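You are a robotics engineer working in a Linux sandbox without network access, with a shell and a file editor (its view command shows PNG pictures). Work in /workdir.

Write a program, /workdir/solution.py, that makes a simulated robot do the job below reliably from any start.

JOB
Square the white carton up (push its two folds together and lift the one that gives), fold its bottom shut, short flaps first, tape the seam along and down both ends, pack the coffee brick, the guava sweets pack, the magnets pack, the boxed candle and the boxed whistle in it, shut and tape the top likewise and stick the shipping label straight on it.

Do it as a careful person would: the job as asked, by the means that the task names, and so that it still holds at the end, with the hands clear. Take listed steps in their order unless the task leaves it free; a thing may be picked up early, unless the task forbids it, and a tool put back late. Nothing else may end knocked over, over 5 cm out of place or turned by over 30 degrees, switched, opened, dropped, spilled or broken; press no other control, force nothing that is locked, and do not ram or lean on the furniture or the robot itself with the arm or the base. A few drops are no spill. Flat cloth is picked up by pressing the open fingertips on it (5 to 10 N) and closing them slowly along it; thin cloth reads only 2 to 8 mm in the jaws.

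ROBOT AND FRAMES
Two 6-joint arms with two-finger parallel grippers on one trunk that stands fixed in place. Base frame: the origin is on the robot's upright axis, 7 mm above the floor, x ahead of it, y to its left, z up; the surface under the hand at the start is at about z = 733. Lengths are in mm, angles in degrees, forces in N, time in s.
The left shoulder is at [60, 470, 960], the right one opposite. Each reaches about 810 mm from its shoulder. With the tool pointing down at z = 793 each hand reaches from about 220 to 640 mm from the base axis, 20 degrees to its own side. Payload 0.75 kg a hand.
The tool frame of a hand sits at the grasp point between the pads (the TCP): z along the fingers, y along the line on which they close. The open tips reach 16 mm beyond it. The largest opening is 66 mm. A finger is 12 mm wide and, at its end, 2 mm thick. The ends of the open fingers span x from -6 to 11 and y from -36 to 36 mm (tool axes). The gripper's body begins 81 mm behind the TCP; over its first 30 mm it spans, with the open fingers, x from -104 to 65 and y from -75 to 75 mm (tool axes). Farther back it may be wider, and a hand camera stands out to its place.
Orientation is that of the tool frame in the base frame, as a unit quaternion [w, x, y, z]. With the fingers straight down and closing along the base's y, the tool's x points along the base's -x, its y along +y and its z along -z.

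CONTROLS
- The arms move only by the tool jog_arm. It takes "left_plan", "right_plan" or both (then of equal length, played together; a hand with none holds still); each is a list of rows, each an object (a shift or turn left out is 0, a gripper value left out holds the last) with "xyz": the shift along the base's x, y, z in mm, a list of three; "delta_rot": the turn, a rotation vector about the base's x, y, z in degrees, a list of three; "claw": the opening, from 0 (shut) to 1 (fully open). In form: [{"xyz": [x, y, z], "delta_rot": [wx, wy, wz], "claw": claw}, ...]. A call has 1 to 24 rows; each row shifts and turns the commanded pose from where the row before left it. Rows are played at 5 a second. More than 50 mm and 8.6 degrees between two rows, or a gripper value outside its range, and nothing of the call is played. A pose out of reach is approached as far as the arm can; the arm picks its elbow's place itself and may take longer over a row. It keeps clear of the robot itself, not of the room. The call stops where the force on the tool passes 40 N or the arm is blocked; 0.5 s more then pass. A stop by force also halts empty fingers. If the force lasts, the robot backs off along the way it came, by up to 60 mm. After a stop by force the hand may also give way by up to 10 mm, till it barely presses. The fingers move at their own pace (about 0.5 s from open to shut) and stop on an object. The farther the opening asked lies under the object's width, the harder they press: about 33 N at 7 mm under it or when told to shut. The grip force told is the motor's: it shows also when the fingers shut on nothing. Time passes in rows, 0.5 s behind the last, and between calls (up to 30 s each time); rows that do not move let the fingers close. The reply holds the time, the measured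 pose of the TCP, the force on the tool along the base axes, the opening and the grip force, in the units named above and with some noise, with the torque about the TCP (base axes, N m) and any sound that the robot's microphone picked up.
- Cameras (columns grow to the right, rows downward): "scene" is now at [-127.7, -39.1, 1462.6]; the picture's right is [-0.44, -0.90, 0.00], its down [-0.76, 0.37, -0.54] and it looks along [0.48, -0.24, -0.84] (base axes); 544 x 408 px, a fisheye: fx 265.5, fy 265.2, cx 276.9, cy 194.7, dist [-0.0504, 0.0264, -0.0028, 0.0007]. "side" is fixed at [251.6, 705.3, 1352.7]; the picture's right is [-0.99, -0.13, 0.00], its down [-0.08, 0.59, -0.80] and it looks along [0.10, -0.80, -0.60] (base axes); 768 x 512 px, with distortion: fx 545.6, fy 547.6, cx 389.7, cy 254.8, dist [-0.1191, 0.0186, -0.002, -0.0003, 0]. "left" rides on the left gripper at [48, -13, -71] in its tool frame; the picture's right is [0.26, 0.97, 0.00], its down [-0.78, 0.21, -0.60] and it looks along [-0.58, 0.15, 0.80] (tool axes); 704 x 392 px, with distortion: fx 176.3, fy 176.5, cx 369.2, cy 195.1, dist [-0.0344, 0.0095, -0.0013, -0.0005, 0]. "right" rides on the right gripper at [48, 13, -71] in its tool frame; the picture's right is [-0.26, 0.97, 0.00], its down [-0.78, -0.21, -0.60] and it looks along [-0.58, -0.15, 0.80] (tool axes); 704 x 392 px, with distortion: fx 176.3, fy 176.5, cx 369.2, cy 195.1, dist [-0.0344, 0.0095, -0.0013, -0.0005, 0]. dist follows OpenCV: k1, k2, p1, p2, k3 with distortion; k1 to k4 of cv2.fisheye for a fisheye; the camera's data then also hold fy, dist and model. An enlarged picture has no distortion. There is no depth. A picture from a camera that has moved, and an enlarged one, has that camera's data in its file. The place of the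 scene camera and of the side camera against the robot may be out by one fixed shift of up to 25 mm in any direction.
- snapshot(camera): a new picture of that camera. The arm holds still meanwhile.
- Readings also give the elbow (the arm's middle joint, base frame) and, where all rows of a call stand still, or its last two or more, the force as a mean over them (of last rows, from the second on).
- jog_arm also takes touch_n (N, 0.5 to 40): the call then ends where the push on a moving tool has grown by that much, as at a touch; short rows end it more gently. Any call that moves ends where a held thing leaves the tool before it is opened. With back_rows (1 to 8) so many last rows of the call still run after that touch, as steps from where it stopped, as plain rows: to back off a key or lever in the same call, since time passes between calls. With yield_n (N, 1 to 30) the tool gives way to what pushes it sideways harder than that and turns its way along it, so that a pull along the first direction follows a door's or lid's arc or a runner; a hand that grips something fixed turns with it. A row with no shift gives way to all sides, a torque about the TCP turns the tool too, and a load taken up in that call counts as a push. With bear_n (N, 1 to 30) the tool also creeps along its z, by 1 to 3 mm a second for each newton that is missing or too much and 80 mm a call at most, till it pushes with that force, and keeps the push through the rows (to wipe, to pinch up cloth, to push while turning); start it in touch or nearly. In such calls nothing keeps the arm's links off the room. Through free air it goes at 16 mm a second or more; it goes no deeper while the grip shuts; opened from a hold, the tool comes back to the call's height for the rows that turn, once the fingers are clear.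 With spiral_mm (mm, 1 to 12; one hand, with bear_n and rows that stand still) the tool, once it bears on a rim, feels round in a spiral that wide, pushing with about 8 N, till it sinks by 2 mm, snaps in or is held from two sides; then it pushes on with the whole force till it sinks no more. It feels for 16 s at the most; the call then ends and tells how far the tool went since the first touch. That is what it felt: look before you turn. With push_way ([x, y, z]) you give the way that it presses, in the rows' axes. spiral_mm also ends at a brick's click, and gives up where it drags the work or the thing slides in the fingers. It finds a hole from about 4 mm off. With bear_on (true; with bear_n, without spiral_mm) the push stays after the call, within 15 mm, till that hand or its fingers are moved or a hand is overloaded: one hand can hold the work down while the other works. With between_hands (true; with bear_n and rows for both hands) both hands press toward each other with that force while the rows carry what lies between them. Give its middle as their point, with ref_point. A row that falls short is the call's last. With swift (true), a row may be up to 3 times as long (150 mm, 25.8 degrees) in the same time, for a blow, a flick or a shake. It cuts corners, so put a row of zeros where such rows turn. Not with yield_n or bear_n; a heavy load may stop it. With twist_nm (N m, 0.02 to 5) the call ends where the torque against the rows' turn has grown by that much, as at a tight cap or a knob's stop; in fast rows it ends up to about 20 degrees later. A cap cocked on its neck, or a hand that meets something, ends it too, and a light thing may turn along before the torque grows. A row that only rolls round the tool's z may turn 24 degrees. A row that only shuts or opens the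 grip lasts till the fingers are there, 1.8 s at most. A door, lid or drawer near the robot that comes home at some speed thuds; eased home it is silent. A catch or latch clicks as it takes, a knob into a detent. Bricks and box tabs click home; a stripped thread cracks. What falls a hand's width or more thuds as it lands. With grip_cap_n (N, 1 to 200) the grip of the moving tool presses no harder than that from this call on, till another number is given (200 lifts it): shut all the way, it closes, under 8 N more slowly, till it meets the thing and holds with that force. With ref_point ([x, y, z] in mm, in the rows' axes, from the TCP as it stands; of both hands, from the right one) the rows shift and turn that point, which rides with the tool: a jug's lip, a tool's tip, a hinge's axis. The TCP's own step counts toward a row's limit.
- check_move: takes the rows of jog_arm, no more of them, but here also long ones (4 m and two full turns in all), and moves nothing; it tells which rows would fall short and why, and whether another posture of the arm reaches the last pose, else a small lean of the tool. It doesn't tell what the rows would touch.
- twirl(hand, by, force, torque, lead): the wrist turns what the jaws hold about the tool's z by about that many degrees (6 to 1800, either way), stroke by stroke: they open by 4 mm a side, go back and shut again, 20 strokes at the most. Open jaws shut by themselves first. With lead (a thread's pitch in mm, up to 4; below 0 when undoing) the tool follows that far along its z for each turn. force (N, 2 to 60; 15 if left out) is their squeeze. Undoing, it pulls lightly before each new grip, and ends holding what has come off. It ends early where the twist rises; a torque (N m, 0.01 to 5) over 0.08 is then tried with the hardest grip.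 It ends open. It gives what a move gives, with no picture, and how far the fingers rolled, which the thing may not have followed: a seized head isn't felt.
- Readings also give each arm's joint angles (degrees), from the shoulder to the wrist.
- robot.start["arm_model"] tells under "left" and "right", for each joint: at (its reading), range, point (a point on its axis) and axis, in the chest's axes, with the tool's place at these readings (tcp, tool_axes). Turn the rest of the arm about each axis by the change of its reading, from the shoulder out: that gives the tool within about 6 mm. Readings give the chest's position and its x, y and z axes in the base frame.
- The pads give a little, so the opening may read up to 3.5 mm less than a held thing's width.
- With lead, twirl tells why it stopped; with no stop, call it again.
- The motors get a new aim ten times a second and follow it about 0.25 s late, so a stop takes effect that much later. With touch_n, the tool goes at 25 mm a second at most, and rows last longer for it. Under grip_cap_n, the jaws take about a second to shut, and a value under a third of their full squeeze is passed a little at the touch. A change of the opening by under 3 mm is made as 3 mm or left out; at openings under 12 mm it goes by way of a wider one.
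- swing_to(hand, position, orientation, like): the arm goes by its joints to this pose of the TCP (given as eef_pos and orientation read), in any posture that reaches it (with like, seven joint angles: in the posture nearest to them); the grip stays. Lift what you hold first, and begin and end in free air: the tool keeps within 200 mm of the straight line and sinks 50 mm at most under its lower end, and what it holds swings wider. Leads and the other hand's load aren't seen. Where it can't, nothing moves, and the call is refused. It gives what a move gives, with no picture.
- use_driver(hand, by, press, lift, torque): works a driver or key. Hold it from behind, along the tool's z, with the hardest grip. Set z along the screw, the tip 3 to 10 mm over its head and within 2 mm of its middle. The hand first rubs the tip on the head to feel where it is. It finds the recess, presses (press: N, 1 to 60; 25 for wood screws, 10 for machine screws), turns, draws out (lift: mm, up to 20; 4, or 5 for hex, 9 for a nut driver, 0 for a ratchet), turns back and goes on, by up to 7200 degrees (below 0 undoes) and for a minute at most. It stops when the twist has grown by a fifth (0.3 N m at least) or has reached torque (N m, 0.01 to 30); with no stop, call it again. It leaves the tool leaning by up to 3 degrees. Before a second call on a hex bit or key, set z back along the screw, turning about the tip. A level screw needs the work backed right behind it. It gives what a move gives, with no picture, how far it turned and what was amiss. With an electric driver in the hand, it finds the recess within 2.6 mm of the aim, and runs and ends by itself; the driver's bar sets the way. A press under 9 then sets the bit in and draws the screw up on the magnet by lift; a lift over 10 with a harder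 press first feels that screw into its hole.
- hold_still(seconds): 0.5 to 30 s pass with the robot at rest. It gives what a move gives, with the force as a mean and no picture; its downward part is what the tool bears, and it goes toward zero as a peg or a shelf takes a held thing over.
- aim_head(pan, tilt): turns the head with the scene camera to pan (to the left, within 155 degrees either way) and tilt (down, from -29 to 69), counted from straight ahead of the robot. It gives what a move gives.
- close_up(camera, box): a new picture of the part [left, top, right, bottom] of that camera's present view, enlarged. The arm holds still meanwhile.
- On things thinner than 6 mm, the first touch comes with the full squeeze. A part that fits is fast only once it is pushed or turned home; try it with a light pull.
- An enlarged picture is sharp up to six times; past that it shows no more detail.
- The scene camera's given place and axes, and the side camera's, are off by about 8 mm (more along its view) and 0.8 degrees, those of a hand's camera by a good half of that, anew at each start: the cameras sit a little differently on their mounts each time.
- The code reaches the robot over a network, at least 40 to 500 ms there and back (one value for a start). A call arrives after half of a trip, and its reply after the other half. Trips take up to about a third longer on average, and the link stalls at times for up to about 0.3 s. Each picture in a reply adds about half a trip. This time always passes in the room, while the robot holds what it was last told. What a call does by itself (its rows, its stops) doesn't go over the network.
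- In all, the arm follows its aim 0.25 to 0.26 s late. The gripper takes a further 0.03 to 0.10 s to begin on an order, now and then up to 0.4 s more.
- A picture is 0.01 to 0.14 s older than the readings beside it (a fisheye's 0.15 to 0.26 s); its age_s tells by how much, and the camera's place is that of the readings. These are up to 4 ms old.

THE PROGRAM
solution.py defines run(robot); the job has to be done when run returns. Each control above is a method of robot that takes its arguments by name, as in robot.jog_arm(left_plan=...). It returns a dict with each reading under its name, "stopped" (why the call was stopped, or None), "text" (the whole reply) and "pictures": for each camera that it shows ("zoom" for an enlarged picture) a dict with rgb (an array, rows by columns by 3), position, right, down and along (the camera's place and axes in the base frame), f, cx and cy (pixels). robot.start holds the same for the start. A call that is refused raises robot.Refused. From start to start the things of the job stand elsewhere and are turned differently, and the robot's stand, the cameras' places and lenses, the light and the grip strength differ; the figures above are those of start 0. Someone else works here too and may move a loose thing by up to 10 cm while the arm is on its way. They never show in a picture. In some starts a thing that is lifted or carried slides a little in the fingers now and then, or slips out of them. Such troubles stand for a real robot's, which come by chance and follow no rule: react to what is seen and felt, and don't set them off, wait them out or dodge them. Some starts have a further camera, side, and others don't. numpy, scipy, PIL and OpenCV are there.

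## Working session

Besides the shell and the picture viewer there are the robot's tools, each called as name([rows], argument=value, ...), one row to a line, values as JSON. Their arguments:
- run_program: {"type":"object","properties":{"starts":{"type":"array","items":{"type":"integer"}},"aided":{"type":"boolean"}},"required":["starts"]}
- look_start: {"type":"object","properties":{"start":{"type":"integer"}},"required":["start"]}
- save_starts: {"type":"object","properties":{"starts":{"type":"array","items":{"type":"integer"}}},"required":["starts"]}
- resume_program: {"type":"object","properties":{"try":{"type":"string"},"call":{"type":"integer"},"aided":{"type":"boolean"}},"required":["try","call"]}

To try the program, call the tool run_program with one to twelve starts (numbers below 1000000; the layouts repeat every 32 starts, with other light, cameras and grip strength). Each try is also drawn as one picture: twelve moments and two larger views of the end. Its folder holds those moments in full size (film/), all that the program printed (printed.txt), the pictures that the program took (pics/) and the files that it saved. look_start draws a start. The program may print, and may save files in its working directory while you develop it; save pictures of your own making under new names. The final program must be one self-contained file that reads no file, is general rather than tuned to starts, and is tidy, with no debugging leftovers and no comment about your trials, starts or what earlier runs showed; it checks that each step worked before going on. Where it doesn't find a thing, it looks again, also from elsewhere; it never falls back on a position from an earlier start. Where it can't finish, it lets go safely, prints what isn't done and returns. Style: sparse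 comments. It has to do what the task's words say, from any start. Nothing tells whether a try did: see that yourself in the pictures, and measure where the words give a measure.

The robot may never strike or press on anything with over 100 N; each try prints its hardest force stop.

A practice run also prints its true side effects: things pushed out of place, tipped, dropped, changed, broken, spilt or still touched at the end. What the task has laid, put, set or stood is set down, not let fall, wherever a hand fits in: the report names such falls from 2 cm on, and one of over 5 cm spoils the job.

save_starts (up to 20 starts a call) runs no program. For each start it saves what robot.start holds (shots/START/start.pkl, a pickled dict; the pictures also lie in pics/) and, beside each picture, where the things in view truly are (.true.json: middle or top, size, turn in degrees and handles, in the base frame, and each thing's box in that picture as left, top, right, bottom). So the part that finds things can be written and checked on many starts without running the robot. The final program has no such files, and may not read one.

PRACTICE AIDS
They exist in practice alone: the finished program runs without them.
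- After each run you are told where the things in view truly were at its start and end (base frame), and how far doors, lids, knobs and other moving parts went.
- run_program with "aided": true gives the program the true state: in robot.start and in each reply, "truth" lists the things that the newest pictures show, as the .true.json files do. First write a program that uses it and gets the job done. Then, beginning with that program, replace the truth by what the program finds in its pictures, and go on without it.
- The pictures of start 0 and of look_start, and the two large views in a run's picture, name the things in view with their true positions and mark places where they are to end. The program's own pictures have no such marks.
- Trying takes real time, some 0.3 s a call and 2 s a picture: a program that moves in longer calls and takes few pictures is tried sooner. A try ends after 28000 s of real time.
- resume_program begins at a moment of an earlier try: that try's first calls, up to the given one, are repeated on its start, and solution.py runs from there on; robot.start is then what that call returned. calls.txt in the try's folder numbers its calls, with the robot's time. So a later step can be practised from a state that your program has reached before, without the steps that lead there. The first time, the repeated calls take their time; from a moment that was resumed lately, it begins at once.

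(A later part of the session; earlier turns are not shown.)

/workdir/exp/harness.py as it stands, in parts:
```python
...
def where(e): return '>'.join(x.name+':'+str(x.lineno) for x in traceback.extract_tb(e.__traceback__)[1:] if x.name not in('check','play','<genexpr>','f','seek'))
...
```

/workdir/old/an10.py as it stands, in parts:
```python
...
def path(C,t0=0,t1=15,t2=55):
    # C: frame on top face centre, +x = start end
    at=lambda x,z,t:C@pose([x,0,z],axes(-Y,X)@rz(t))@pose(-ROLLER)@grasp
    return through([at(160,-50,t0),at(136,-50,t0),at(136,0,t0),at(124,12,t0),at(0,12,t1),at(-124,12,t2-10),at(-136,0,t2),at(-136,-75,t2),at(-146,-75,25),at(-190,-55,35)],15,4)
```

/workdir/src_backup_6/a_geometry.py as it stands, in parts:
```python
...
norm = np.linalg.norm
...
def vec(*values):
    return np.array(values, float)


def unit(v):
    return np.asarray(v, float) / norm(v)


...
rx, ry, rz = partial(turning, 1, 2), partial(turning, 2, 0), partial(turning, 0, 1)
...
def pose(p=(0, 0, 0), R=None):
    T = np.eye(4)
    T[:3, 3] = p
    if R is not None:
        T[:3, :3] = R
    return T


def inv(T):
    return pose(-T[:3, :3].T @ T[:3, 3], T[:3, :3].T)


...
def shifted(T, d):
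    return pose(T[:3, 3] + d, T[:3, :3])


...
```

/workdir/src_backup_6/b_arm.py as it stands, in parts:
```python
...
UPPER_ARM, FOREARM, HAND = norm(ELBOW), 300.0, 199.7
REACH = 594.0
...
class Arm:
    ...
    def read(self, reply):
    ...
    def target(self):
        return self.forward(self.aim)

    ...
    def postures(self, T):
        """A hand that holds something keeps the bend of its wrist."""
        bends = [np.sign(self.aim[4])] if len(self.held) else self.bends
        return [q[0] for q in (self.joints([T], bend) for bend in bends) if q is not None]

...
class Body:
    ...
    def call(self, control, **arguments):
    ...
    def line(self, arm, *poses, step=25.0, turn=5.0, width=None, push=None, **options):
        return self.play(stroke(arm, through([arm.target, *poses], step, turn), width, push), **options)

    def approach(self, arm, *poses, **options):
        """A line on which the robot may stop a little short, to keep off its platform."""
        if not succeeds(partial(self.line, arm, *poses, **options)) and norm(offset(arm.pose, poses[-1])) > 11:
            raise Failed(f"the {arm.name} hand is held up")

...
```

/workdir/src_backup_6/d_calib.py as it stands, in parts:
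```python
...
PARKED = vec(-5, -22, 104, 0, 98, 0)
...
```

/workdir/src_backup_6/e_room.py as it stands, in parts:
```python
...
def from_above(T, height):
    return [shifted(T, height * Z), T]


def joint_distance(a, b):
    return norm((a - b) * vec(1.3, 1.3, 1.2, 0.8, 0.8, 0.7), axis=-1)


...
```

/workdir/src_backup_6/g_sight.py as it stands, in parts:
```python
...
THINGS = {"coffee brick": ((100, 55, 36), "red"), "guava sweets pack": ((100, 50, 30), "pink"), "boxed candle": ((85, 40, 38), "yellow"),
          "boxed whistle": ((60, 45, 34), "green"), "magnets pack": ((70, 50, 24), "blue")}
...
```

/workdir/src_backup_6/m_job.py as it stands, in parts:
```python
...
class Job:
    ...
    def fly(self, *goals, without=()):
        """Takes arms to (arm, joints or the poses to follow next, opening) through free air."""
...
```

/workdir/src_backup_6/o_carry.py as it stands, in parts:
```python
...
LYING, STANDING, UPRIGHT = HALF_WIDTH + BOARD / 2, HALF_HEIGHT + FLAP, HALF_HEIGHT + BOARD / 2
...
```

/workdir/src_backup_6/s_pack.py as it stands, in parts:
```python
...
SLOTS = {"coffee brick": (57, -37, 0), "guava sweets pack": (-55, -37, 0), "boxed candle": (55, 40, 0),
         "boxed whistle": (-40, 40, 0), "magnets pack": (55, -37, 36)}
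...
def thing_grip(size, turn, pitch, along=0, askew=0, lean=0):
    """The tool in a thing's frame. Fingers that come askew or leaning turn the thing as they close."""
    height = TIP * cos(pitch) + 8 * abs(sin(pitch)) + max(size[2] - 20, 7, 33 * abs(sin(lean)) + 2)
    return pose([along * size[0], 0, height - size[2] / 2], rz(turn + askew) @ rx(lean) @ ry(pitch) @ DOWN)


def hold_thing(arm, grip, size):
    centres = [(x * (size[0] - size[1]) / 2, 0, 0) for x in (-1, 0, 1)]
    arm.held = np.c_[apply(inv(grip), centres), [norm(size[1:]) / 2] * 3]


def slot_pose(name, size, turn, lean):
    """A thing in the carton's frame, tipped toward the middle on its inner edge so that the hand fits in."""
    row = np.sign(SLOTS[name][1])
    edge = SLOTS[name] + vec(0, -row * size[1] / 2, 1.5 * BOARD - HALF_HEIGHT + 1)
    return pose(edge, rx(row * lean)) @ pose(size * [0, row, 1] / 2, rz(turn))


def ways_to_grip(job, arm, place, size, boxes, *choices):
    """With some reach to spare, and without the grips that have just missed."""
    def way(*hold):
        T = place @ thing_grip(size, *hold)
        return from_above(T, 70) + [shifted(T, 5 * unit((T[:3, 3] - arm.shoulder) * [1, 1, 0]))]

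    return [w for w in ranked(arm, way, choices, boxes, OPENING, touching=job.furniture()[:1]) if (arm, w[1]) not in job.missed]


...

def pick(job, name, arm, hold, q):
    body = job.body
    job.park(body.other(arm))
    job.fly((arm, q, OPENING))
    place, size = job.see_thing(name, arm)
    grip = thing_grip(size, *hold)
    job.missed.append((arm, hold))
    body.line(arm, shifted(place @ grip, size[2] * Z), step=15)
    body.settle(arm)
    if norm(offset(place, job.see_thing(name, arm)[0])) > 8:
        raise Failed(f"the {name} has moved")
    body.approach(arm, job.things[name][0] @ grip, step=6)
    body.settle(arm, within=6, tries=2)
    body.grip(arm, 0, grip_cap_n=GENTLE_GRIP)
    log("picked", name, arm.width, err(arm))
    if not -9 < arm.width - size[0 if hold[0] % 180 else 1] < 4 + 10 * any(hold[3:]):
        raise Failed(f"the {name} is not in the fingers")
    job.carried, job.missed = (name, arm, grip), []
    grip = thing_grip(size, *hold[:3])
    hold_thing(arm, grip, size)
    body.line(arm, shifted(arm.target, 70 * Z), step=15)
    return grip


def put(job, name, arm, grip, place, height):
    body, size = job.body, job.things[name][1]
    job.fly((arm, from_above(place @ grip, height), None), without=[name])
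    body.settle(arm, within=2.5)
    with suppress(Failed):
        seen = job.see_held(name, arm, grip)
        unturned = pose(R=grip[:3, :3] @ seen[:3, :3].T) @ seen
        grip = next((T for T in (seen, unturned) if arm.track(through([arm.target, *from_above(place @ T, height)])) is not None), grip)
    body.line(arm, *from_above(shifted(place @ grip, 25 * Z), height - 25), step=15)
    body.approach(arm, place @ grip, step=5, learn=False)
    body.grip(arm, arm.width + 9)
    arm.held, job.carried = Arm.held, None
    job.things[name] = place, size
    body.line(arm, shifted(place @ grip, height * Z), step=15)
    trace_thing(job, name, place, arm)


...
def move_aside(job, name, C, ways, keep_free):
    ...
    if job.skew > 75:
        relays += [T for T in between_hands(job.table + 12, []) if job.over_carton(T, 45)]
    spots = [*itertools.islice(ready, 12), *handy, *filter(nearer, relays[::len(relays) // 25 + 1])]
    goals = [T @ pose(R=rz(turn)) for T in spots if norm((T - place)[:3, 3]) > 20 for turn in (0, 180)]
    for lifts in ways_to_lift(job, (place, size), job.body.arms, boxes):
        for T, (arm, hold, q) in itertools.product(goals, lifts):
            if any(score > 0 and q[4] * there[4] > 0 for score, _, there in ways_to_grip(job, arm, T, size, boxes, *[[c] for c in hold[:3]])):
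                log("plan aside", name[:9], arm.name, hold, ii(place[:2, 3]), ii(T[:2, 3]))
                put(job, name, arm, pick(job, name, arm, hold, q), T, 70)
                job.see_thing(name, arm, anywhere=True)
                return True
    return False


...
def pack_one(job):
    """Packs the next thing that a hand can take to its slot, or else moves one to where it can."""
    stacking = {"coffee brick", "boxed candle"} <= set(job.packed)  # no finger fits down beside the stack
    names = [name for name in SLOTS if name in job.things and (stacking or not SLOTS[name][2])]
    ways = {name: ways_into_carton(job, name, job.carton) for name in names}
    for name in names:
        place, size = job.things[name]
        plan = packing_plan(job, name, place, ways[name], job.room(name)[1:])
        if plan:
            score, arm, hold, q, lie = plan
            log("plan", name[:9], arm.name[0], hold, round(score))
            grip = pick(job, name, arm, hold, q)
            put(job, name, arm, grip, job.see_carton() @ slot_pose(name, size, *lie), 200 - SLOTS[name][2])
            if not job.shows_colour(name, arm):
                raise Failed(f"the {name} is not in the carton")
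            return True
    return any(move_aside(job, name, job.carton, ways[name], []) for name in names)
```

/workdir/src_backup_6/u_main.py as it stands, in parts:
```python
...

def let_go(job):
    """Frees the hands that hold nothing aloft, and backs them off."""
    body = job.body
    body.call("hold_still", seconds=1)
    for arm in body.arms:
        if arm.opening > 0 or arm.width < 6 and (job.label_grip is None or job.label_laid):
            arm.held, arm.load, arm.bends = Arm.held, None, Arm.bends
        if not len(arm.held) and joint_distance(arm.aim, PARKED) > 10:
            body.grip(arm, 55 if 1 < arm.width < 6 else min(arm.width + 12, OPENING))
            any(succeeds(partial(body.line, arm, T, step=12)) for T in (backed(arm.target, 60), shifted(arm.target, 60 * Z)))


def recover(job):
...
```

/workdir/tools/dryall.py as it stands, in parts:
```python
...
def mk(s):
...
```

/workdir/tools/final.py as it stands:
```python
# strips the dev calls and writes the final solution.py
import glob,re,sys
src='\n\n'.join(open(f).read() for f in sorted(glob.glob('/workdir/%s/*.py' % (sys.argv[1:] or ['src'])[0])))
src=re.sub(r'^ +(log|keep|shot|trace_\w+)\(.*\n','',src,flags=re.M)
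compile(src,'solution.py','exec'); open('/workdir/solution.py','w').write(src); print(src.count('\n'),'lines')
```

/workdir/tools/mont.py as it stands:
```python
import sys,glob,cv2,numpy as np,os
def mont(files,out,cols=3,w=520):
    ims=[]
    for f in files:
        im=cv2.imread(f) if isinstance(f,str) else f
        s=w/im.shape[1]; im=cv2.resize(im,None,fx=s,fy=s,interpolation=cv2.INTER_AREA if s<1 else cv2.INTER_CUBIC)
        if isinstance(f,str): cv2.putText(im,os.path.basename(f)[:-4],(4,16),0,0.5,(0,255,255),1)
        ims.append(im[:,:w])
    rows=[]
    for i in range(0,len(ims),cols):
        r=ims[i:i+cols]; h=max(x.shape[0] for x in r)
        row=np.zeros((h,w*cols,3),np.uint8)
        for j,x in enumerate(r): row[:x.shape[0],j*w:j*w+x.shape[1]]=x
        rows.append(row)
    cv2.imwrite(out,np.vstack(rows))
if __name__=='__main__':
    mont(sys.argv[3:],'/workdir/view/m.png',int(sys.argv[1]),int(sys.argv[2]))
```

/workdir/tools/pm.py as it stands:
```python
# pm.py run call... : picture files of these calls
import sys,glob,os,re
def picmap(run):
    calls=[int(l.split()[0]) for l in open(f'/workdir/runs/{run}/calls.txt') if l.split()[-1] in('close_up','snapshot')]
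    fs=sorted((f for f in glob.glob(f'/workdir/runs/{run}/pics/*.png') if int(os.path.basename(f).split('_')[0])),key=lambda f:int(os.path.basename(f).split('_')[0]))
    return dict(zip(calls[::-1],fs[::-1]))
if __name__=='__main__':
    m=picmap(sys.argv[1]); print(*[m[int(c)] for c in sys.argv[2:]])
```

```bash
cd /workdir && cat exp/harness.py exp/full.py; grep -n "def resync" -A14 exp/lib1.py; cat tools/dryall.py; sed -n 1,80p tools/fake.py; nproc
```

```text
# ================= development harness
import pickle, io, base64, zlib, time, traceback, json
np.set_printoptions(precision=1,suppress=True,linewidth=220)
_LOG=[]; _PICS=[]; _TRACE=[]
def ii(v): return '('+' '.join('%d'%round(x) for x in v)+')'
def _fmt(a):
    if isinstance(a,(float,np.floating)): return '%.2f'%a
    return str(a)
def log(*a): _LOG.append('%d t%.0f '%(SPY.n,SPY.t)+' '.join(map(_fmt,a)))
def gauged(t,G):
    t=dict(t)
    for k in('centre','pivot','handles'):
        if k in t: t[k]=apply(G,t[k]).round(1).tolist()
    if 'yaw' in t: t['yaw']=round(float(t['yaw']+heading(G[:3,0])),1)
    return t
def gauge(job):
    A=np.array([job.things[n][0][:3,3] for n in THINGS]+[job.label[:3,3]]); B=np.array([SPY.T[n]['centre'] for n in [*THINGS,'shipping label']])
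    a,b=A-A.mean(0),B-B.mean(0); M=rz(atan2(np.cross(b,a)[:,2].sum(),(a*b)[:,:2].sum())); G=pose(A.mean(0)-M@B.mean(0),M)
    SPY.T={k:gauged(t,G) for k,t in SPY.T.items()}; SPY.T['gauge']={'T':G}; log('gauge',G[:3,3],heading(M[:,0]),'worst',np.abs(apply(G,B)-A).max())
class Spy:
    def __init__(s,robot,n=0):
        s._r=robot; s.start=robot.start; s.Refused=robot.Refused; s.n=n; s.T={'right wall':{'now':2}}; s.fresh=set(); s.t=robot.start.get('time_s',0); s.note(robot.start)
    def note(s,r):
        if r.get('truth'): s.fresh={t['name'].replace('white carton ','') for t in r['truth']}
        for t in r.get('truth') or []: s.T[t['name'].replace('white carton ','')]=gauged(t,s.T.get('gauge',{}).get('T',np.eye(4)))
    def __getattr__(s,k):
        if k.startswith('__'): raise AttributeError(k)
        def f(**kw):
            r=getattr(s._r,k)(**kw); s.n+=1; s.note(r); s.t=r.get('time_s',s.t); s.last=r
            _TRACE.append((s.n,k,{a:b for a,b in r.items() if a not in('pictures','text')},kw))
            if k not in('snapshot','close_up'):
                x=[l for l in r['text'].split('\n') if not l.startswith(('left_','right_','chest','head','time','left joints','right joints','stops so far'))]
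                if x: log('TEXT',x)
            return r
        return f
class _P(pickle.Pickler):
    def persistent_id(s,o):
        if isinstance(o,Spy): return '@spy'
        if isinstance(o,(type,type(ii))) and globals().get(o.__name__) is o and o.__module__==__name__: return o.__name__
class _U(pickle.Unpickler):
    def persistent_load(s,n): return SPY if n=='@spy' else globals()[n]
def dumps(o):
    f=io.BytesIO(); _P(f).dump(o); return zlib.compress(f.getvalue(),3)
def loads(b): return _U(io.BytesIO(zlib.decompress(b))).load()
def checkpoint(name,state):
    SPY.hold_still(seconds=.5); slim(state[0]); state[1].overview=[]
    open('ck_%s_%d.pkl'%(name,SPY.n),'wb').write(dumps((state,SPY.T))); log('CHECKPOINT',name,'real %.0f'%(time.time()-_T0))
def keep(name,*o): open('kp_%04d_%s.pkl'%(SPY.n,name),'wb').write(dumps((o,{k:SPY.T[k] for k in SPY.fresh})))
def shot(b,name,cam='side',at=None,size=300):
    if cam=='side':
        if at is None: rgb=SPY.snapshot(camera='side')['pictures']['side']['rgb']
        else:
            v=b.views['side']; uv=np.clip(v.project(box_corners([size*.6]*3)+at),0,[768,512])
            rgb=SPY.close_up(camera='side',box=[int(x) for x in np.r_[uv.min(0),uv.max(0)]])['pictures']['zoom']['rgb']
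    else: rgb=(b.snapshot(cam) if at is None else b.close_up(cam,box_corners([size*.6]*3)+at)).rgb
    cv2.imwrite('v_%04d_%s.jpg'%(SPY.n,name),np.array(rgb,np.uint8)[...,::-1])
def angles():
    n=['right wall']+[a+' '+b+' flap' for b in('bottom','top') for a in('left','right','front','back')]
    v=['%d'%round(SPY.T[k]['now'])+('' if k in SPY.fresh else '?') if k in SPY.T else '-' for k in n]
    c=SPY.T.get('white carton',{})
    v[0]=next(('%.0f'%(SPY.T[k]['now'] if k!='back wall' else 180-SPY.T[k]['now']) for k in('right wall','left wall','back wall') if k in SPY.fresh),v[0])
    return 'W%s B[%s] T[%s] at %s y%s t%s%s'%(v[0],' '.join(v[1:5]),' '.join(v[5:]),c.get('centre'),c.get('yaw'),c.get('tilt'),'' if 'white carton' in SPY.fresh else '?')
def run(robot):
    global SPY,_T0
    _T0=time.time(); SPY=Spy(robot,RESUME[1] if RESUME else 0); state=None
    if RESUME:
        state,T=loads(base64.b64decode(RESUME[0])); SPY.T={**T,**SPY.T}
    try: main(SPY,state)
    except Exception as e: log('GAVE UP',repr(e)[:150],where(e)); print(repr(e)[:80])
    log('END real %.0f'%(time.time()-_T0))
    open('log.txt','w').write('\n'.join(_LOG)+'\n'); pickle.dump(_TRACE,open('trace.pkl','wb'))
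def where(e): return '>'.join(x.name+':'+str(x.lineno) for x in traceback.extract_tb(e.__traceback__)[1:] if x.name not in('check','play','<genexpr>','f','seek'))
def err(a): return offset(a.target,a.pose)
def slim(b):
    for v in b.views.values(): v.rgb=np.zeros_like(v.rgb); v.data=dict(v.data,rgb=v.rgb)
def tframe():
    """carton frame from truth: x=left, y=back, z=top"""
    T={k:SPY.T[k] for k in (SPY.fresh if sum('wall' in k or 'flap' in k for k in SPY.fresh)>3 else SPY.T)}; A,B=[],[]
    w=next((T[k]['now'] if k!='back wall' else 180-T[k]['now'] for k in('right wall','left wall','back wall') if k in T),SPY.T['right wall']['now'])
    mid={'left':vec(122,0,0),'right':vec(-122,0,0),'back':vec(-85*cos(w),1.7+85*sin(w),0),'front':vec(85*cos(w),-1.7-85*sin(w),0)}
    for n,m in mid.items():
        k=n+' wall' if n!='front' else 'white carton'; h=46.6 if n in('left','right') else 50.6
        if 'centre' in T.get(k,()): A.append(m); B.append(T[k]['centre'])
        for e,s in(('top',1),('bottom',-1)):
            if f'{n} {e} flap' in T: A.append(m+s*h*Z); B.append(T[f'{n} {e} flap']['pivot'])
    A,B=np.array(A),np.array(B); Rm=Rotation.align_vectors(B-B.mean(0),A-A.mean(0))[0].as_matrix()
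    return pose(B.mean(0)-Rm@A.mean(0),Rm)
def report(b,t):
    C=tframe(); log(t,angles().split(' at')[0],ii(C[:3,3]),'h%.0f z%s'%(heading(C[:3,0]),ii(np.degrees(np.arcsin(C[2,:3])))),'e',ii(err(b.left)[:3]),ii(err(b.right)[:3]),'F',ii(b.left.force),ii(b.right.force))
def kframe():
    C=tframe(); h=heading(C[:3,0]); return pose(C[:3,3],rz(135+wrap(h-135,180)))
def worst(arm,joints,B,w):
    if not B: return ''
    g=np.stack([gaps(*arm_spheres(arm,joints,w),[x]) for x in B],1); i=np.unravel_index(g.argmin(),g.shape)
    return 'gap %.0f at %d/%d box%s sph%d'%(g.min(),i[0],len(joints),ii(B[i[1]][1]),i[2]) if g.min()<10 else ''
def last_trouble():
    import sys; e=sys.exc_info()[1]; return (e if isinstance(e,Failed) else 'BUG '+repr(e)),where(e)
CK='survey room square stand fold1 tape1 flip pack fold2 tape2 label tidy'.split()
def main(robot,st):
    if st is None:
        b=Body(robot); job=TJob(b,calibrate(b)); k=-1
    else: b,job,k=st
    for k in range(k+1,STOP):
        try: attempt(job,list(STEPS.values())[k],TRIES)
        except Failed: give_up(job); raise
        if not k: gauge(job); log('plan',job.places)
        checkpoint(CK[k],(b,job,k))
82:def resync(b,robot):
83-    for a in b.arms: a.read(robot.start); a.aim=a.q; a.command=a.forward(a.read_q+a.sag(a.q))
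import os; os.environ['OMP_NUM_THREADS']=os.environ['OPENBLAS_NUM_THREADS']='1'
exec(open('/workdir/tools/load.py').read()); exec(open('/workdir/tools/fake.py').read())
J=pickle.load(open('/workdir/shots/jobs.pkl','rb')); V='-v' in sys.argv
def mk(s):
    global SPY
    SPY=Fake(); SPY.T={}; _LOG.clear(); b=Body(type('R',(),{'start':start(s%32)}))
    for a in b.arms: a.aim=PARKED
    b.call('x'); job=Job(b,0); vars(job).update(pickle.loads(pickle.dumps(J[s%32])))
    if s>31:
        r=np.random.default_rng(s); d=ST.get(s%1024,0*Z)+r.normal(size=3)*[3,3,0]; M=pose(d,rz(r.normal()*.4))
        job.table+=d[2]; job.top=(M@job.top[0],job.top[1]); job.leaflet=[(M@T,z) for T,z in job.leaflet]; job.things={n:(M@T,z) for n,(T,z) in job.things.items()}
        for k in 'carton gun gun_home label'.split(): setattr(job,k,M@getattr(job,k))
        for a in b.arms: a.error=r.normal(size=6)*[.9,.3,.5,2.5,1.4,2.3]
        b.call('x')
        for n in r.choice(list(job.things),int(os.environ.get('MOVE',0))):
            for _ in range(20):
                T,z=job.things[n]; T=nudged(T,np.r_[rz(r.uniform(0,360))@X*r.uniform(40,100),0,0,r.normal()*10])
                if distance_between((T,z),job.room(n)[2:]+[patch(job,place_of(job.carton),420,274)])>8 and job.inland(apply(T,box_corners(z))).min()>10 and T[0,3]>235 and min(norm((T[:3,3]-a.shoulder)[:2]) for a in b.arms)<720: job.things[n]=T,z; break
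    choose_places(job); return job
ST=pickle.load(open('/workdir/shots/stands.pkl','rb')); ST[78]=vec(-41,-59,0)
def one(s):
    job=mk(s); t0=time.time(); out=''
    for name,f in list(zip('survey room square stand fold1 tape1 flip pack fold2 tape2 label tidy'.split(),STEPS.values()))[1:int(os.environ.get('STOP',99))]:
        n=len(_LOG); t1=time.time()
        try: f(job)
        except Exception as e:
            fr=[x for x in traceback.extract_tb(e.__traceback__)[1:] if not isinstance(e,Failed) or x.filename[13:14]>'m']; out+=f' FAIL {name}: {e!r} '+'>'.join(f'{x.name}:{x.lineno}' for x in fr[-3:]); break
        finally:
            low=[float(re.search(r'\) (-?[\d.]+) \(',l)[1]) for l in _LOG[n:] if 'easiest' in l]; k=sum('aside' in l for l in _LOG[n:])
            if low and min(low)<-2: out+=' %s%.0f'%(name,min(low))
            if any('plan drag' in l for l in _LOG[n:]): out+=' drag'
            if os.environ.get('SHOW'): out+=''.join(' '+l.split(os.environ['SHOW'])[1].strip() for l in _LOG[n:] if os.environ['SHOW'] in l)
            if k and V: out+=f' {name}+{k}'
            if time.time()-t1>15: out+=' %s %.0fs'%(name,time.time()-t1)
    return f'{s}: {SPY.n}c'+out+''.join(l[l.index(' ['):] for l in _LOG if 'plan left' in l and '[]' not in l)+V*('\n'+str(job.places)+'\n'+'\n'.join(l for l in _LOG if 'easiest' in l or 'plan' in l))
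import re,multiprocessing
if __name__=='__main__':
    with multiprocessing.Pool(2) as P:
        for r in P.imap(one,[int(a) for a in sys.argv[1:] if a!='-v'] or range(32)): print(r,end='; ',flush=True)
class Fake:
    last={"text":""};n=0;t=0;fresh=set();Refused=KeyError
    def __getattr__(s,k): return lambda **kw:{'stopped':None}
class Any(np.float64):
    def __lt__(s,o): return o>3
    def __gt__(s,o): return True
    __mul__=__rmul__=lambda s,o:3.
    def __sub__(s,o): return s
def _call(self,control,**kw):
    SPY.n+=1
    for a in self.arms:
        a.read_q=a.aim-a.error; a.read_pose=a.forward(a.read_q); a.width=a.opening or Any(10)
    return {'stopped':None,'text':'heard rip'}
Body.call=_call
_swing=Body.swing
def _sw(s,a,q):
    if len(a.held): raise Failed('swing while holding')
    _swing(s,a,q)
Body.swing=_sw
def _seek(s,name,span,refine,expected,*a,**k): SPY.n+=1; return list(seated(s.table,s.carton,s.skew,s.upper,s.lower)) if name=='carton' else [expected]
Job.seek=_seek
for _m in list(vars(TJob)):
    if _m.startswith('see_'): delattr(TJob,_m)
for _m in list(globals()):
    if _m.startswith('trace_') or _m in('shot','keep','checkpoint'): globals()[_m]=lambda *a,**k:None
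Job.shows_colour=lambda *a:True
seam_is_taped=lambda job:True
2
```

```bash
cd /workdir && python3 - <<'E'
def sub(f,a,b):
    s=open(f).read(); assert s.count(a)==1,(f,a,s.count(a)); open(f,'w').write(s.replace(a,b))
f='src/s_pack.py'
sub(f,'''def pick(job, name, arm, hold, q):
''','''def raised(arm, T, height):
    """The pose that high over T, drawn a little toward the shoulder where the reach ends."""
    wrist = T[:3, 3] + height * Z - HAND * T[:3, 2] - arm.shoulder
    return shifted(T, height * Z - unit(wrist) * np.clip(norm(wrist) + 1 - REACH, 0, 10))


def descent(arm, T, height):
    return [raised(arm, T, height), raised(arm, T, 25), T]


def pick(job, name, arm, hold, q):
''')
sub(f,"body.line(arm, shifted(place @ grip, size[2] * Z), step=15)","body.line(arm, raised(arm, place @ grip, size[2]), step=15)")
sub(f,"    job.carried, job.missed = (name, arm, grip), []\n","    job.carried = name, arm, grip\n")
sub(f,"    body.line(arm, shifted(arm.target, 70 * Z), step=15)\n    return grip","    body.line(arm, raised(arm, arm.target, 70), step=15)\n    return grip")
sub(f,"job.fly((arm, from_above(place @ grip, height), None), without=[name])","job.fly((arm, descent(arm, place @ grip, height), None), without=[name])")
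sub(f,"*from_above(place @ T, height)])) is not None), grip)","*descent(arm, place @ T, height)])) is not None), grip)")
sub(f,'''    body.line(arm, *from_above(shifted(place @ grip, 25 * Z), height - 25), step=15)
    body.approach(arm, place @ grip, step=5, learn=False)
''','''    high, low, down = descent(arm, place @ grip, height)
    body.line(arm, high, low, step=15)
    body.approach(arm, down, step=5, learn=False)
''')
sub(f,"    body.line(arm, shifted(place @ grip, height * Z), step=15)\n","    body.line(arm, high, step=15)\n")
sub(f,'''                put(job, name, arm, pick(job, name, arm, hold, q), T, 70)
''','''                put(job, name, arm, pick(job, name, arm, hold, q), T, 70)
                job.missed = []
''')
sub(f,'''slot_pose(name, size, *lie), 200 - SLOTS[name][2])
            if not''','''slot_pose(name, size, *lie), 200 - SLOTS[name][2])
            job.missed = []
            if not''')
sub(f,"without the grips that have just missed.","without the grips that have just failed.")
f='src/u_main.py'
sub(f,'''def let_go(job):
''','''def not_lifted(job, arm):
    name, hand, grip = job.carried or [None] * 3
    return hand is arm and norm((arm.pose @ inv(grip) - job.things[name][0])[:3, 3]) < 10


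def let_go(job):
''')
sub(f,"if arm.opening > 0 or arm.width < 6 and","if arm.opening > 0 or not_lifted(job, arm) or arm.width < 6 and")
E
grep -nE "\b(raised|descent|not_lifted)\b" src/*.py | cut -c1-110; grep -nE "\b(put|pick)\(" src/*.py | cut -c1-120; grep -n "missed" src/*.py | cut -c1-140; cat tools/load.py | head -20
(timeout 500 python3 tools/dryall.py 28 60 92 22 54 3 > /tmp/dry.txt 2>&1 &)
for s in 267 275 278 279 280 283; do echo $s $(grep hold_still runs/146_start$s/calls.txt | awk '{print $1}'); done
```

```text
src/s_pack.py:80:def raised(arm, T, height):
src/s_pack.py:86:def descent(arm, T, height):
src/s_pack.py:87:    return [raised(arm, T, height), raised(arm, T, 25), T]
src/s_pack.py:97:    body.line(arm, raised(arm, place @ grip, size[2]), step=15)
src/s_pack.py:110:    body.line(arm, raised(arm, arm.target, 70), step=15)
src/s_pack.py:116:    job.fly((arm, descent(arm, place @ grip, height), None), without=[name])
src/s_pack.py:121:        grip = next((T for T in (seen, unturned) if arm.track(through([arm.target, *descent(
src/s_pack.py:122:    high, low, down = descent(arm, place @ grip, height)
src/u_main.py:92:def not_lifted(job, arm):
src/u_main.py:102:        if arm.opening > 0 or not_lifted(job, arm) or arm.width < 6 and (job.label_grip is N
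src/s_pack.py:90:def pick(job, name, arm, hold, q):
src/s_pack.py:114:def put(job, name, arm, grip, place, height):
src/s_pack.py:233:                put(job, name, arm, pick(job, name, arm, hold, q), T, 70)
src/s_pack.py:283:            grip = pick(job, name, arm, hold, q)
src/s_pack.py:284:            put(job, name, arm, grip, job.see_carton() @ slot_pose(name, size, *lie), 200 - SLOTS[name
src/u_main.py:114:        put(job, *job.carried, job.things[job.carried[0]][0], 70)
src/m_job.py:12:        self.platform, self.leaflet, self.overview, self.missed = PLATFORM, [], [], []
src/o_carry.py:110:        raise Failed("a hand missed the carton's flap")
src/p_flaps.py:72:            raise Failed(f"the {arm.name} hand missed its flap")
src/s_pack.py:32:    return [w for w in ranked(arm, way, choices, boxes, OPENING, touching=job.furniture()[:1]) if (arm, w[1]) not in job.mi
src/s_pack.py:96:    job.missed.append((arm, hold))
src/s_pack.py:202:        job.things[name], job.missed = (goal, size), []
src/s_pack.py:234:                job.missed = []
src/s_pack.py:285:            job.missed = []
import glob,pickle,sys,json,time,re
sys.path.insert(0,'/workdir/tools')
from truth import *
from mont import mont
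for _f in sorted(glob.glob('/workdir/src/*.py')): exec(compile(open(_f).read(),_f,'exec'))
np.set_printoptions(precision=2,suppress=True,linewidth=200)
exec(open('/workdir/exp/harness.py').read()); exec(open('/workdir/exp/lib1.py').read()); SPY=None
np.set_printoptions(precision=2,suppress=True,linewidth=200)
def kept(pat): return [loads(open(f,'rb').read()) for f in sorted(glob.glob('/workdir/runs/'+pat))]
def ortho(p,F,xr,yr,z,res=4,grid=10):
    xs=np.arange(xr[0],xr[1],1/res); ys=np.arange(yr[1],yr[0],-1/res)
    P=np.stack([*np.meshgrid(xs,ys),np.full((len(ys),len(xs)),z)],-1)
    im=p.sample(apply(F,P))[...,::-1].copy(); ov=im.copy()
    for x in range(xr[0],xr[1],grid):
        cv2.line(ov,(int((x-xr[0])*res),0),(int((x-xr[0])*res),9999),(255,255,0),1)
        if x%(2*grid)==0:
            for i in(im,ov): cv2.putText(i,str(x),(int((x-xr[0])*res),12),0,.4,(255,255,255))
    for y in range(yr[0],yr[1],grid):
        cv2.line(ov,(0,int((yr[1]-y)*res)),(9999,int((yr[1]-y)*res)),(255,255,0),1)
        if y%(2*grid)==0:
267 3 54
275 4 234
278 3 325 590 654
279 4 470 493
280 3 358
283 4 330
```

```bash
cd /workdir && cat > tools/retries.py <<'E'
# retries.py run : the last picture before and the first two after each retry
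import sys,glob,cv2,os
sys.path.insert(0,'/workdir/tools')
from pm import picmap
from mont import mont
ims=[]
for d in sorted(glob.glob(f'/workdir/runs/{sys.argv[1]}_start*')):
    r=os.path.basename(d); s=r.split('start')[1]
    if s in sys.argv[2:]: continue
    m=picmap(r); L=[l.split() for l in open(d+'/calls.txt')]
    for c in [int(l[0]) for l in L if l[-1]=='hold_still'][1:]:
        print(s,c,' '.join('%s%.1f'%(L[k][-1][0],float(L[k][1])-float(L[k-1][1])) for k in range(c-12,min(c+3,len(L)))))
        before=[k for k in m if k<c][-1]; after=[k for k in m if k>c][:1]
        for k in [before]+after:
            im=cv2.imread(m[k]); sc=300/max(im.shape[:2]); im=cv2.resize(im,None,fx=sc,fy=sc,interpolation=cv2.INTER_AREA)
            im=cv2.copyMakeBorder(im,0,300-im.shape[0],0,300-im.shape[1],0); cv2.putText(im,f'{s} {k}',(4,16),0,0.5,(0,255,255),1); ims.append(im)
mont(ims,'/workdir/view/m.png',6,300)
E
python3 tools/retries.py 146 284
```

```text
267 54 c1.1 j8.3 c0.3 s0.2 j1.7 j1.1 j1.3 j1.0 j1.1 c0.2 s0.3 h1.9 j1.2 j1.9 c0.2
275 234 j3.6 j1.0 j3.2 j4.2 j1.4 j6.4 j5.4 j5.4 j5.0 j2.2 j0.9 h1.6 j1.3 j1.8 j1.4
278 325 j4.3 c0.3 j1.4 j1.3 j3.0 j1.4 j4.2 j1.4 j2.0 c0.3 j5.2 h1.8 j1.4 j2.2 j1.4
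278 590 c0.5 j2.7 j1.8 j1.2 j1.3 j1.2 j1.2 j1.6 j1.6 j1.6 j3.5 h1.8 j1.5 j2.2 j1.6
278 654 c0.3 j1.5 j1.2 j1.2 j1.2 j1.2 j2.5 j2.0 j2.2 c0.3 s0.5 h2.7 j1.4 j2.4 c0.3
279 470 j2.9 c0.1 j1.6 j2.4 j1.4 j2.1 j2.0 j2.4 c0.2 s0.1 c0.2 h2.8 j1.3 j1.8 j1.7
279 493 c0.2 j5.8 j5.4 j2.5 c0.1 j1.4 j1.0 j1.1 j1.0 j1.1 j1.2 h1.6 j1.2 j2.0 j1.4
280 358 j2.4 j1.7 j4.0 c0.5 c0.7 j5.0 c0.5 s0.7 j2.1 c0.5 s0.7 h2.3 j1.5 j2.2 c0.5
283 330 j5.9 j1.2 c0.2 s0.4 j1.8 j1.1 c0.3 s0.4 j2.2 j2.3 j3.0 h1.7 j2.0 j2.2 c0.3
```

View /workdir/view/m.png

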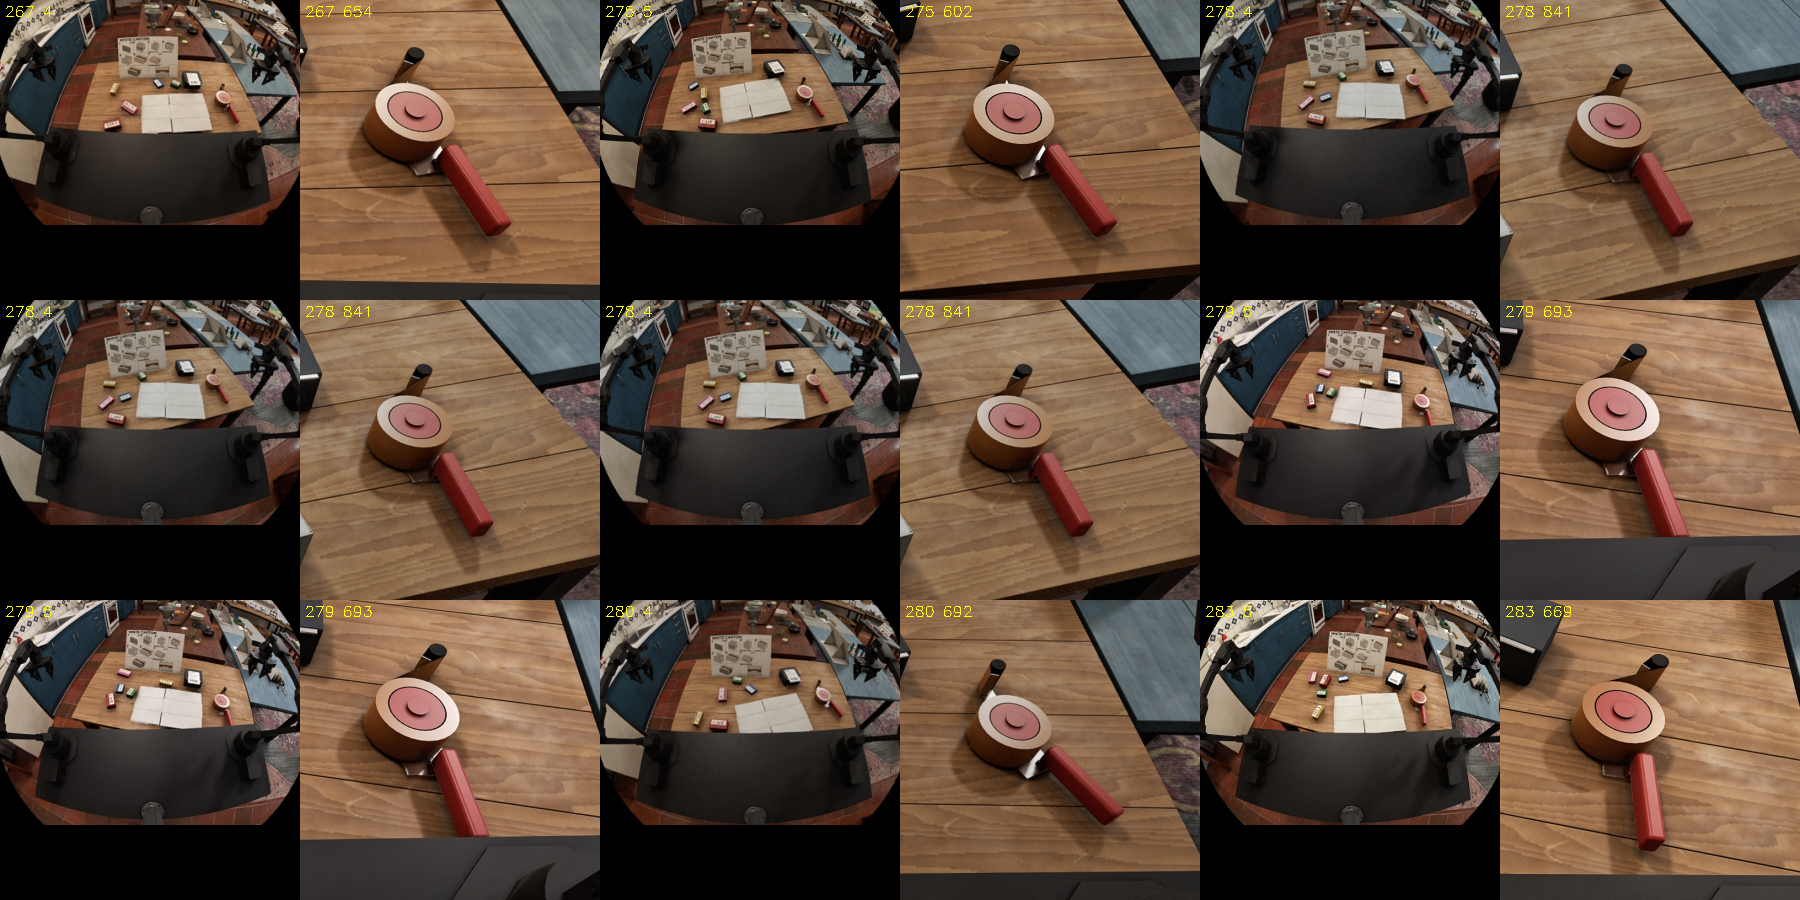

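```bash
cd /workdir && sed -i 's/m=picmap(r);/m=dict(sorted(picmap(r).items()));/' tools/retries.py && python3 tools/retries.py 146 284 >/dev/null; cat > /tmp/t.py <<'E'
import sys; sys.argv=sys.argv[:1]
exec(open('/workdir/tools/dryall.py').read().split("if __name__")[0])
def state():
    job=mk(28); b=job.body; a=b.left; job.table=737.
    job.skew=2; job.upper=np.zeros(4); job.lower=np.full(4,90.); job.carton=pose([401,60,737+UPRIGHT],rz(96))
    size=vec(*THINGS['boxed candle'][0]); job.things={'boxed candle':(pose([579,165,737+size[2]/2],rz(-88)),size)}; job.leaflet=[]
    return job,b,a,size
job,b,a,size=state(); name='boxed candle'
for x in np.arange(575,592,2.):
    job,b,a,size=state()
    hold=(0,-10) if (job.things[name][0]@thing_grip(size,0,-10))[1,2]<0 else (180,-10)
    job.things[name][0][0,3]=570
    q=a.postures(shifted(job.things[name][0]@thing_grip(size,*hold),70*Z))[0]
    job.things[name][0][0,3]=x
    T=job.things[name][0]@thing_grip(size,*hold); d=[round(norm(T[:3,3]+h*Z-HAND*T[:3,2]-a.shoulder),1) for h in (0,70)]
    try:
        pick(job,name,a,hold,q); up=a.target[:3,3]-T[:3,3]; nl=not_lifted(job,a); recover(job); r='ok',up,nl,a.opening,joint_distance(a.aim,PARKED)
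    except Failed as e: r=e,where(e),len(a.held)
    print(x,d,r)
# lift refused outright
job,b,a,size=state(); T=job.things[name][0]@thing_grip(size,*hold); a.aim=a.postures(T)[0]; a.opening=0; b.call('x'); a.width=40
job.carried=name,a,thing_grip(size,*hold); hold_thing(a,job.carried[2],size); print(not_lifted(job,a),not_lifted(job,b.right))
recover(job); print(a.opening,len(a.held),joint_distance(a.aim,PARKED))
E
timeout 200 python3 /tmp/t.py; cat /tmp/dry.txt
```

```text
Traceback (most recent call last):
  File "/tmp/t.py", line 17, in <module>
    pick(job,name,a,hold,q); up=a.target[:3,3]-T[:3,3]; nl=not_lifted(job,a); recover(job); r='ok',up,nl,a.opening,joint_distance(a.aim,PARKED)
                                                                              ~~~~~~~^^^^^
  File "/workdir/src/u_main.py", line 117, in recover
    job.look_round()
    ~~~~~~~~~~~~~~^^
  File "/workdir/src/m_job.py", line 264, in look_round
    see(anywhere=True)
    ~~~^^^^^^^^^^^^^^^
  File "/workdir/src/m_job.py", line 189, in see_thing
    self.things[name] = face_up(T, size)
                        ~~~~~~~^^^^^^^^^
  File "/workdir/src/g_sight.py", line 75, in face_up
    roll = max(range(0, 360, 90), key=lambda a: T[:3, :3] @ rx(a) @ Z @ [-0.2, 0, 1])
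  File "/workdir/src/g_sight.py", line 75, in <lambda>
    roll = max(range(0, 360, 90), key=lambda a: T[:3, :3] @ rx(a) @ Z @ [-0.2, 0, 1])
                                                ~^^^^^^^^
TypeError: 'NoneType' object is not subscriptable
```

View /workdir/view/m.png

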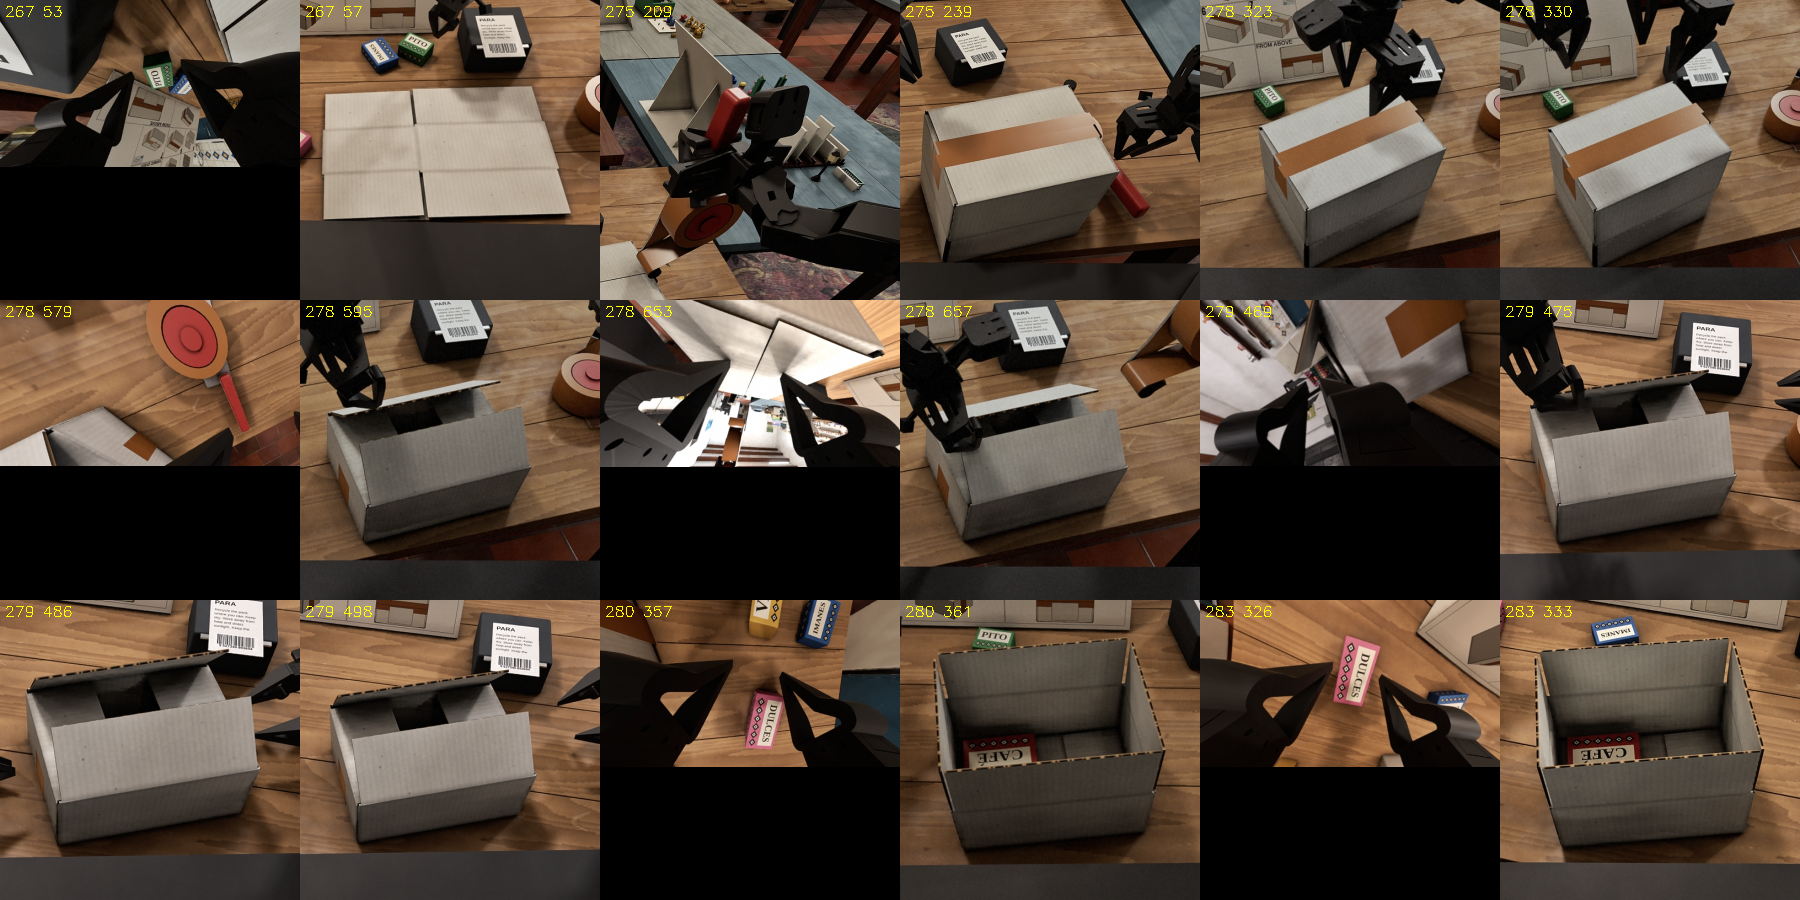

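```bash
cd /workdir && sed -i 's/^def state():/Job.look_round=lambda s:None\ndef state():/' /tmp/t.py && sed -i 's/np.arange(575,592,2.)/(577,581,583,585,589)/' /tmp/t.py && timeout 300 python3 /tmp/t.py; cat /tmp/dry.txt
```

```text
577 [np.float64(582.4), np.float64(587.7)] ('ok', array([ 0., -0., 70.]), np.False_, np.float64(66.0), np.float64(0.0))
581 [np.float64(586.0), np.float64(591.2)] ('ok', array([ 0.,  0., 70.]), np.False_, np.float64(66.0), np.float64(0.0))
583 [np.float64(587.7), np.float64(592.9)] ('ok', array([ 0., -0., 70.]), np.False_, np.float64(66.0), np.float64(0.0))
585 [np.float64(589.5), np.float64(594.7)] ('ok', array([-1.49,  0.77, 69.78]), np.False_, np.float64(66.0), np.float64(0.0))
589 [np.float64(593.1), np.float64(598.2)] ('ok', array([-4.6 ,  2.36, 69.31]), np.False_, np.float64(66.0), np.float64(0.0))
True False
66.0 0 0.0
```

```bash
cd /workdir && for i in $(seq 50); do pgrep -f tools/dryall.py >/dev/null || break; sleep 5; [ $(grep -o ';' /tmp/dry.txt | wc -l) -ge 6 ] && break; done; cat /tmp/dry.txt; echo; python3 tools/final.py && cp solution.py final_v7.py && diff final_v6.py final_v7.py; sed -n 1,22p solution.py
```

```text
28: 556c pack 18s; 60: 579c pack 19s; 92: 539c pack 18s; 22: 482c; 54: 481c; 3: 466c; 
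2936 lines
2428c2428
<     """With some reach to spare, and without the grips that have just missed."""
---
>     """With some reach to spare, and without the grips that have just failed."""
2480a2481,2490
> def raised(arm, T, height):
>     """The pose that high over T, drawn a little toward the shoulder where the reach ends."""
>     wrist = T[:3, 3] + height * Z - HAND * T[:3, 2] - arm.shoulder
>     return shifted(T, height * Z - unit(wrist) * np.clip(norm(wrist) + 1 - REACH, 0, 10))
> 
> 
> def descent(arm, T, height):
>     return [raised(arm, T, height), raised(arm, T, 25), T]
> 
> 
2488c2498
<     body.line(arm, shifted(place @ grip, size[2] * Z), step=15)
---
>     body.line(arm, raised(arm, place @ grip, size[2]), step=15)
2497c2507
<     job.carried, job.missed = (name, arm, grip), []
---
>     job.carried = name, arm, grip
2500c2510
<     body.line(arm, shifted(arm.target, 70 * Z), step=15)
---
>     body.line(arm, raised(arm, arm.target, 70), step=15)
2506c2516
<     job.fly((arm, from_above(place @ grip, height), None), without=[name])
---
>     job.fly((arm, descent(arm, place @ grip, height), None), without=[name])
2511,2513c2521,2524
<         grip = next((T for T in (seen, unturned) if arm.track(through([arm.target, *from_above(place @ T, height)])) is not None), grip)
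<     body.line(arm, *from_above(shifted(place @ grip, 25 * Z), height - 25), step=15)
<     body.approach(arm, place @ grip, step=5, learn=False)
---
>         grip = next((T for T in (seen, unturned) if arm.track(through([arm.target, *descent(arm, place @ T, height)])) is not None), grip)
>     high, low, down = descent(arm, place @ grip, height)
>     body.line(arm, high, low, step=15)
>     body.approach(arm, down, step=5, learn=False)
2517c2528
<     body.line(arm, shifted(place @ grip, height * Z), step=15)
---
>     body.line(arm, high, step=15)
2619a2631
>                 job.missed = []
2667a2680
>             job.missed = []
2863a2877,2881
> def not_lifted(job, arm):
>     name, hand, grip = job.carried or [None] * 3
>     return hand is arm and norm((arm.pose @ inv(grip) - job.things[name][0])[:3, 3]) < 10
> 
> 
2869c2887
<         if arm.opening > 0 or arm.width < 6 and (job.label_grip is None or job.label_laid):
---
>         if arm.opening > 0 or not_lifted(job, arm) or arm.width < 6 and (job.label_grip is None or job.label_laid):
"""Square up, tape, pack, close and label a carton with two soft arms. Units: mm, degrees, N."""
import itertools
from contextlib import suppress
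from functools import partial

import cv2
import numpy as np
from scipy.ndimage import map_coordinates
from scipy.optimize import least_squares
from scipy.spatial.transform import Rotation

# ---------------------------------------------------------------- geometry

X, Y, Z = np.eye(3)
DOWN = np.diag([-1.0, 1.0, -1.0])
norm = np.linalg.norm


class Failed(Exception):
    pass
```

```bash
cd /workdir && sed -i '/^from scipy.ndimage import map_coordinates$/d' src/a_geometry.py && python3 tools/final.py && cp solution.py final_v7.py && grep -c map_coordinates solution.py; python3 -c "import solution" && rm -rf __pycache__ && cp -r src src_backup_7
```

```text
2935 lines
0
```

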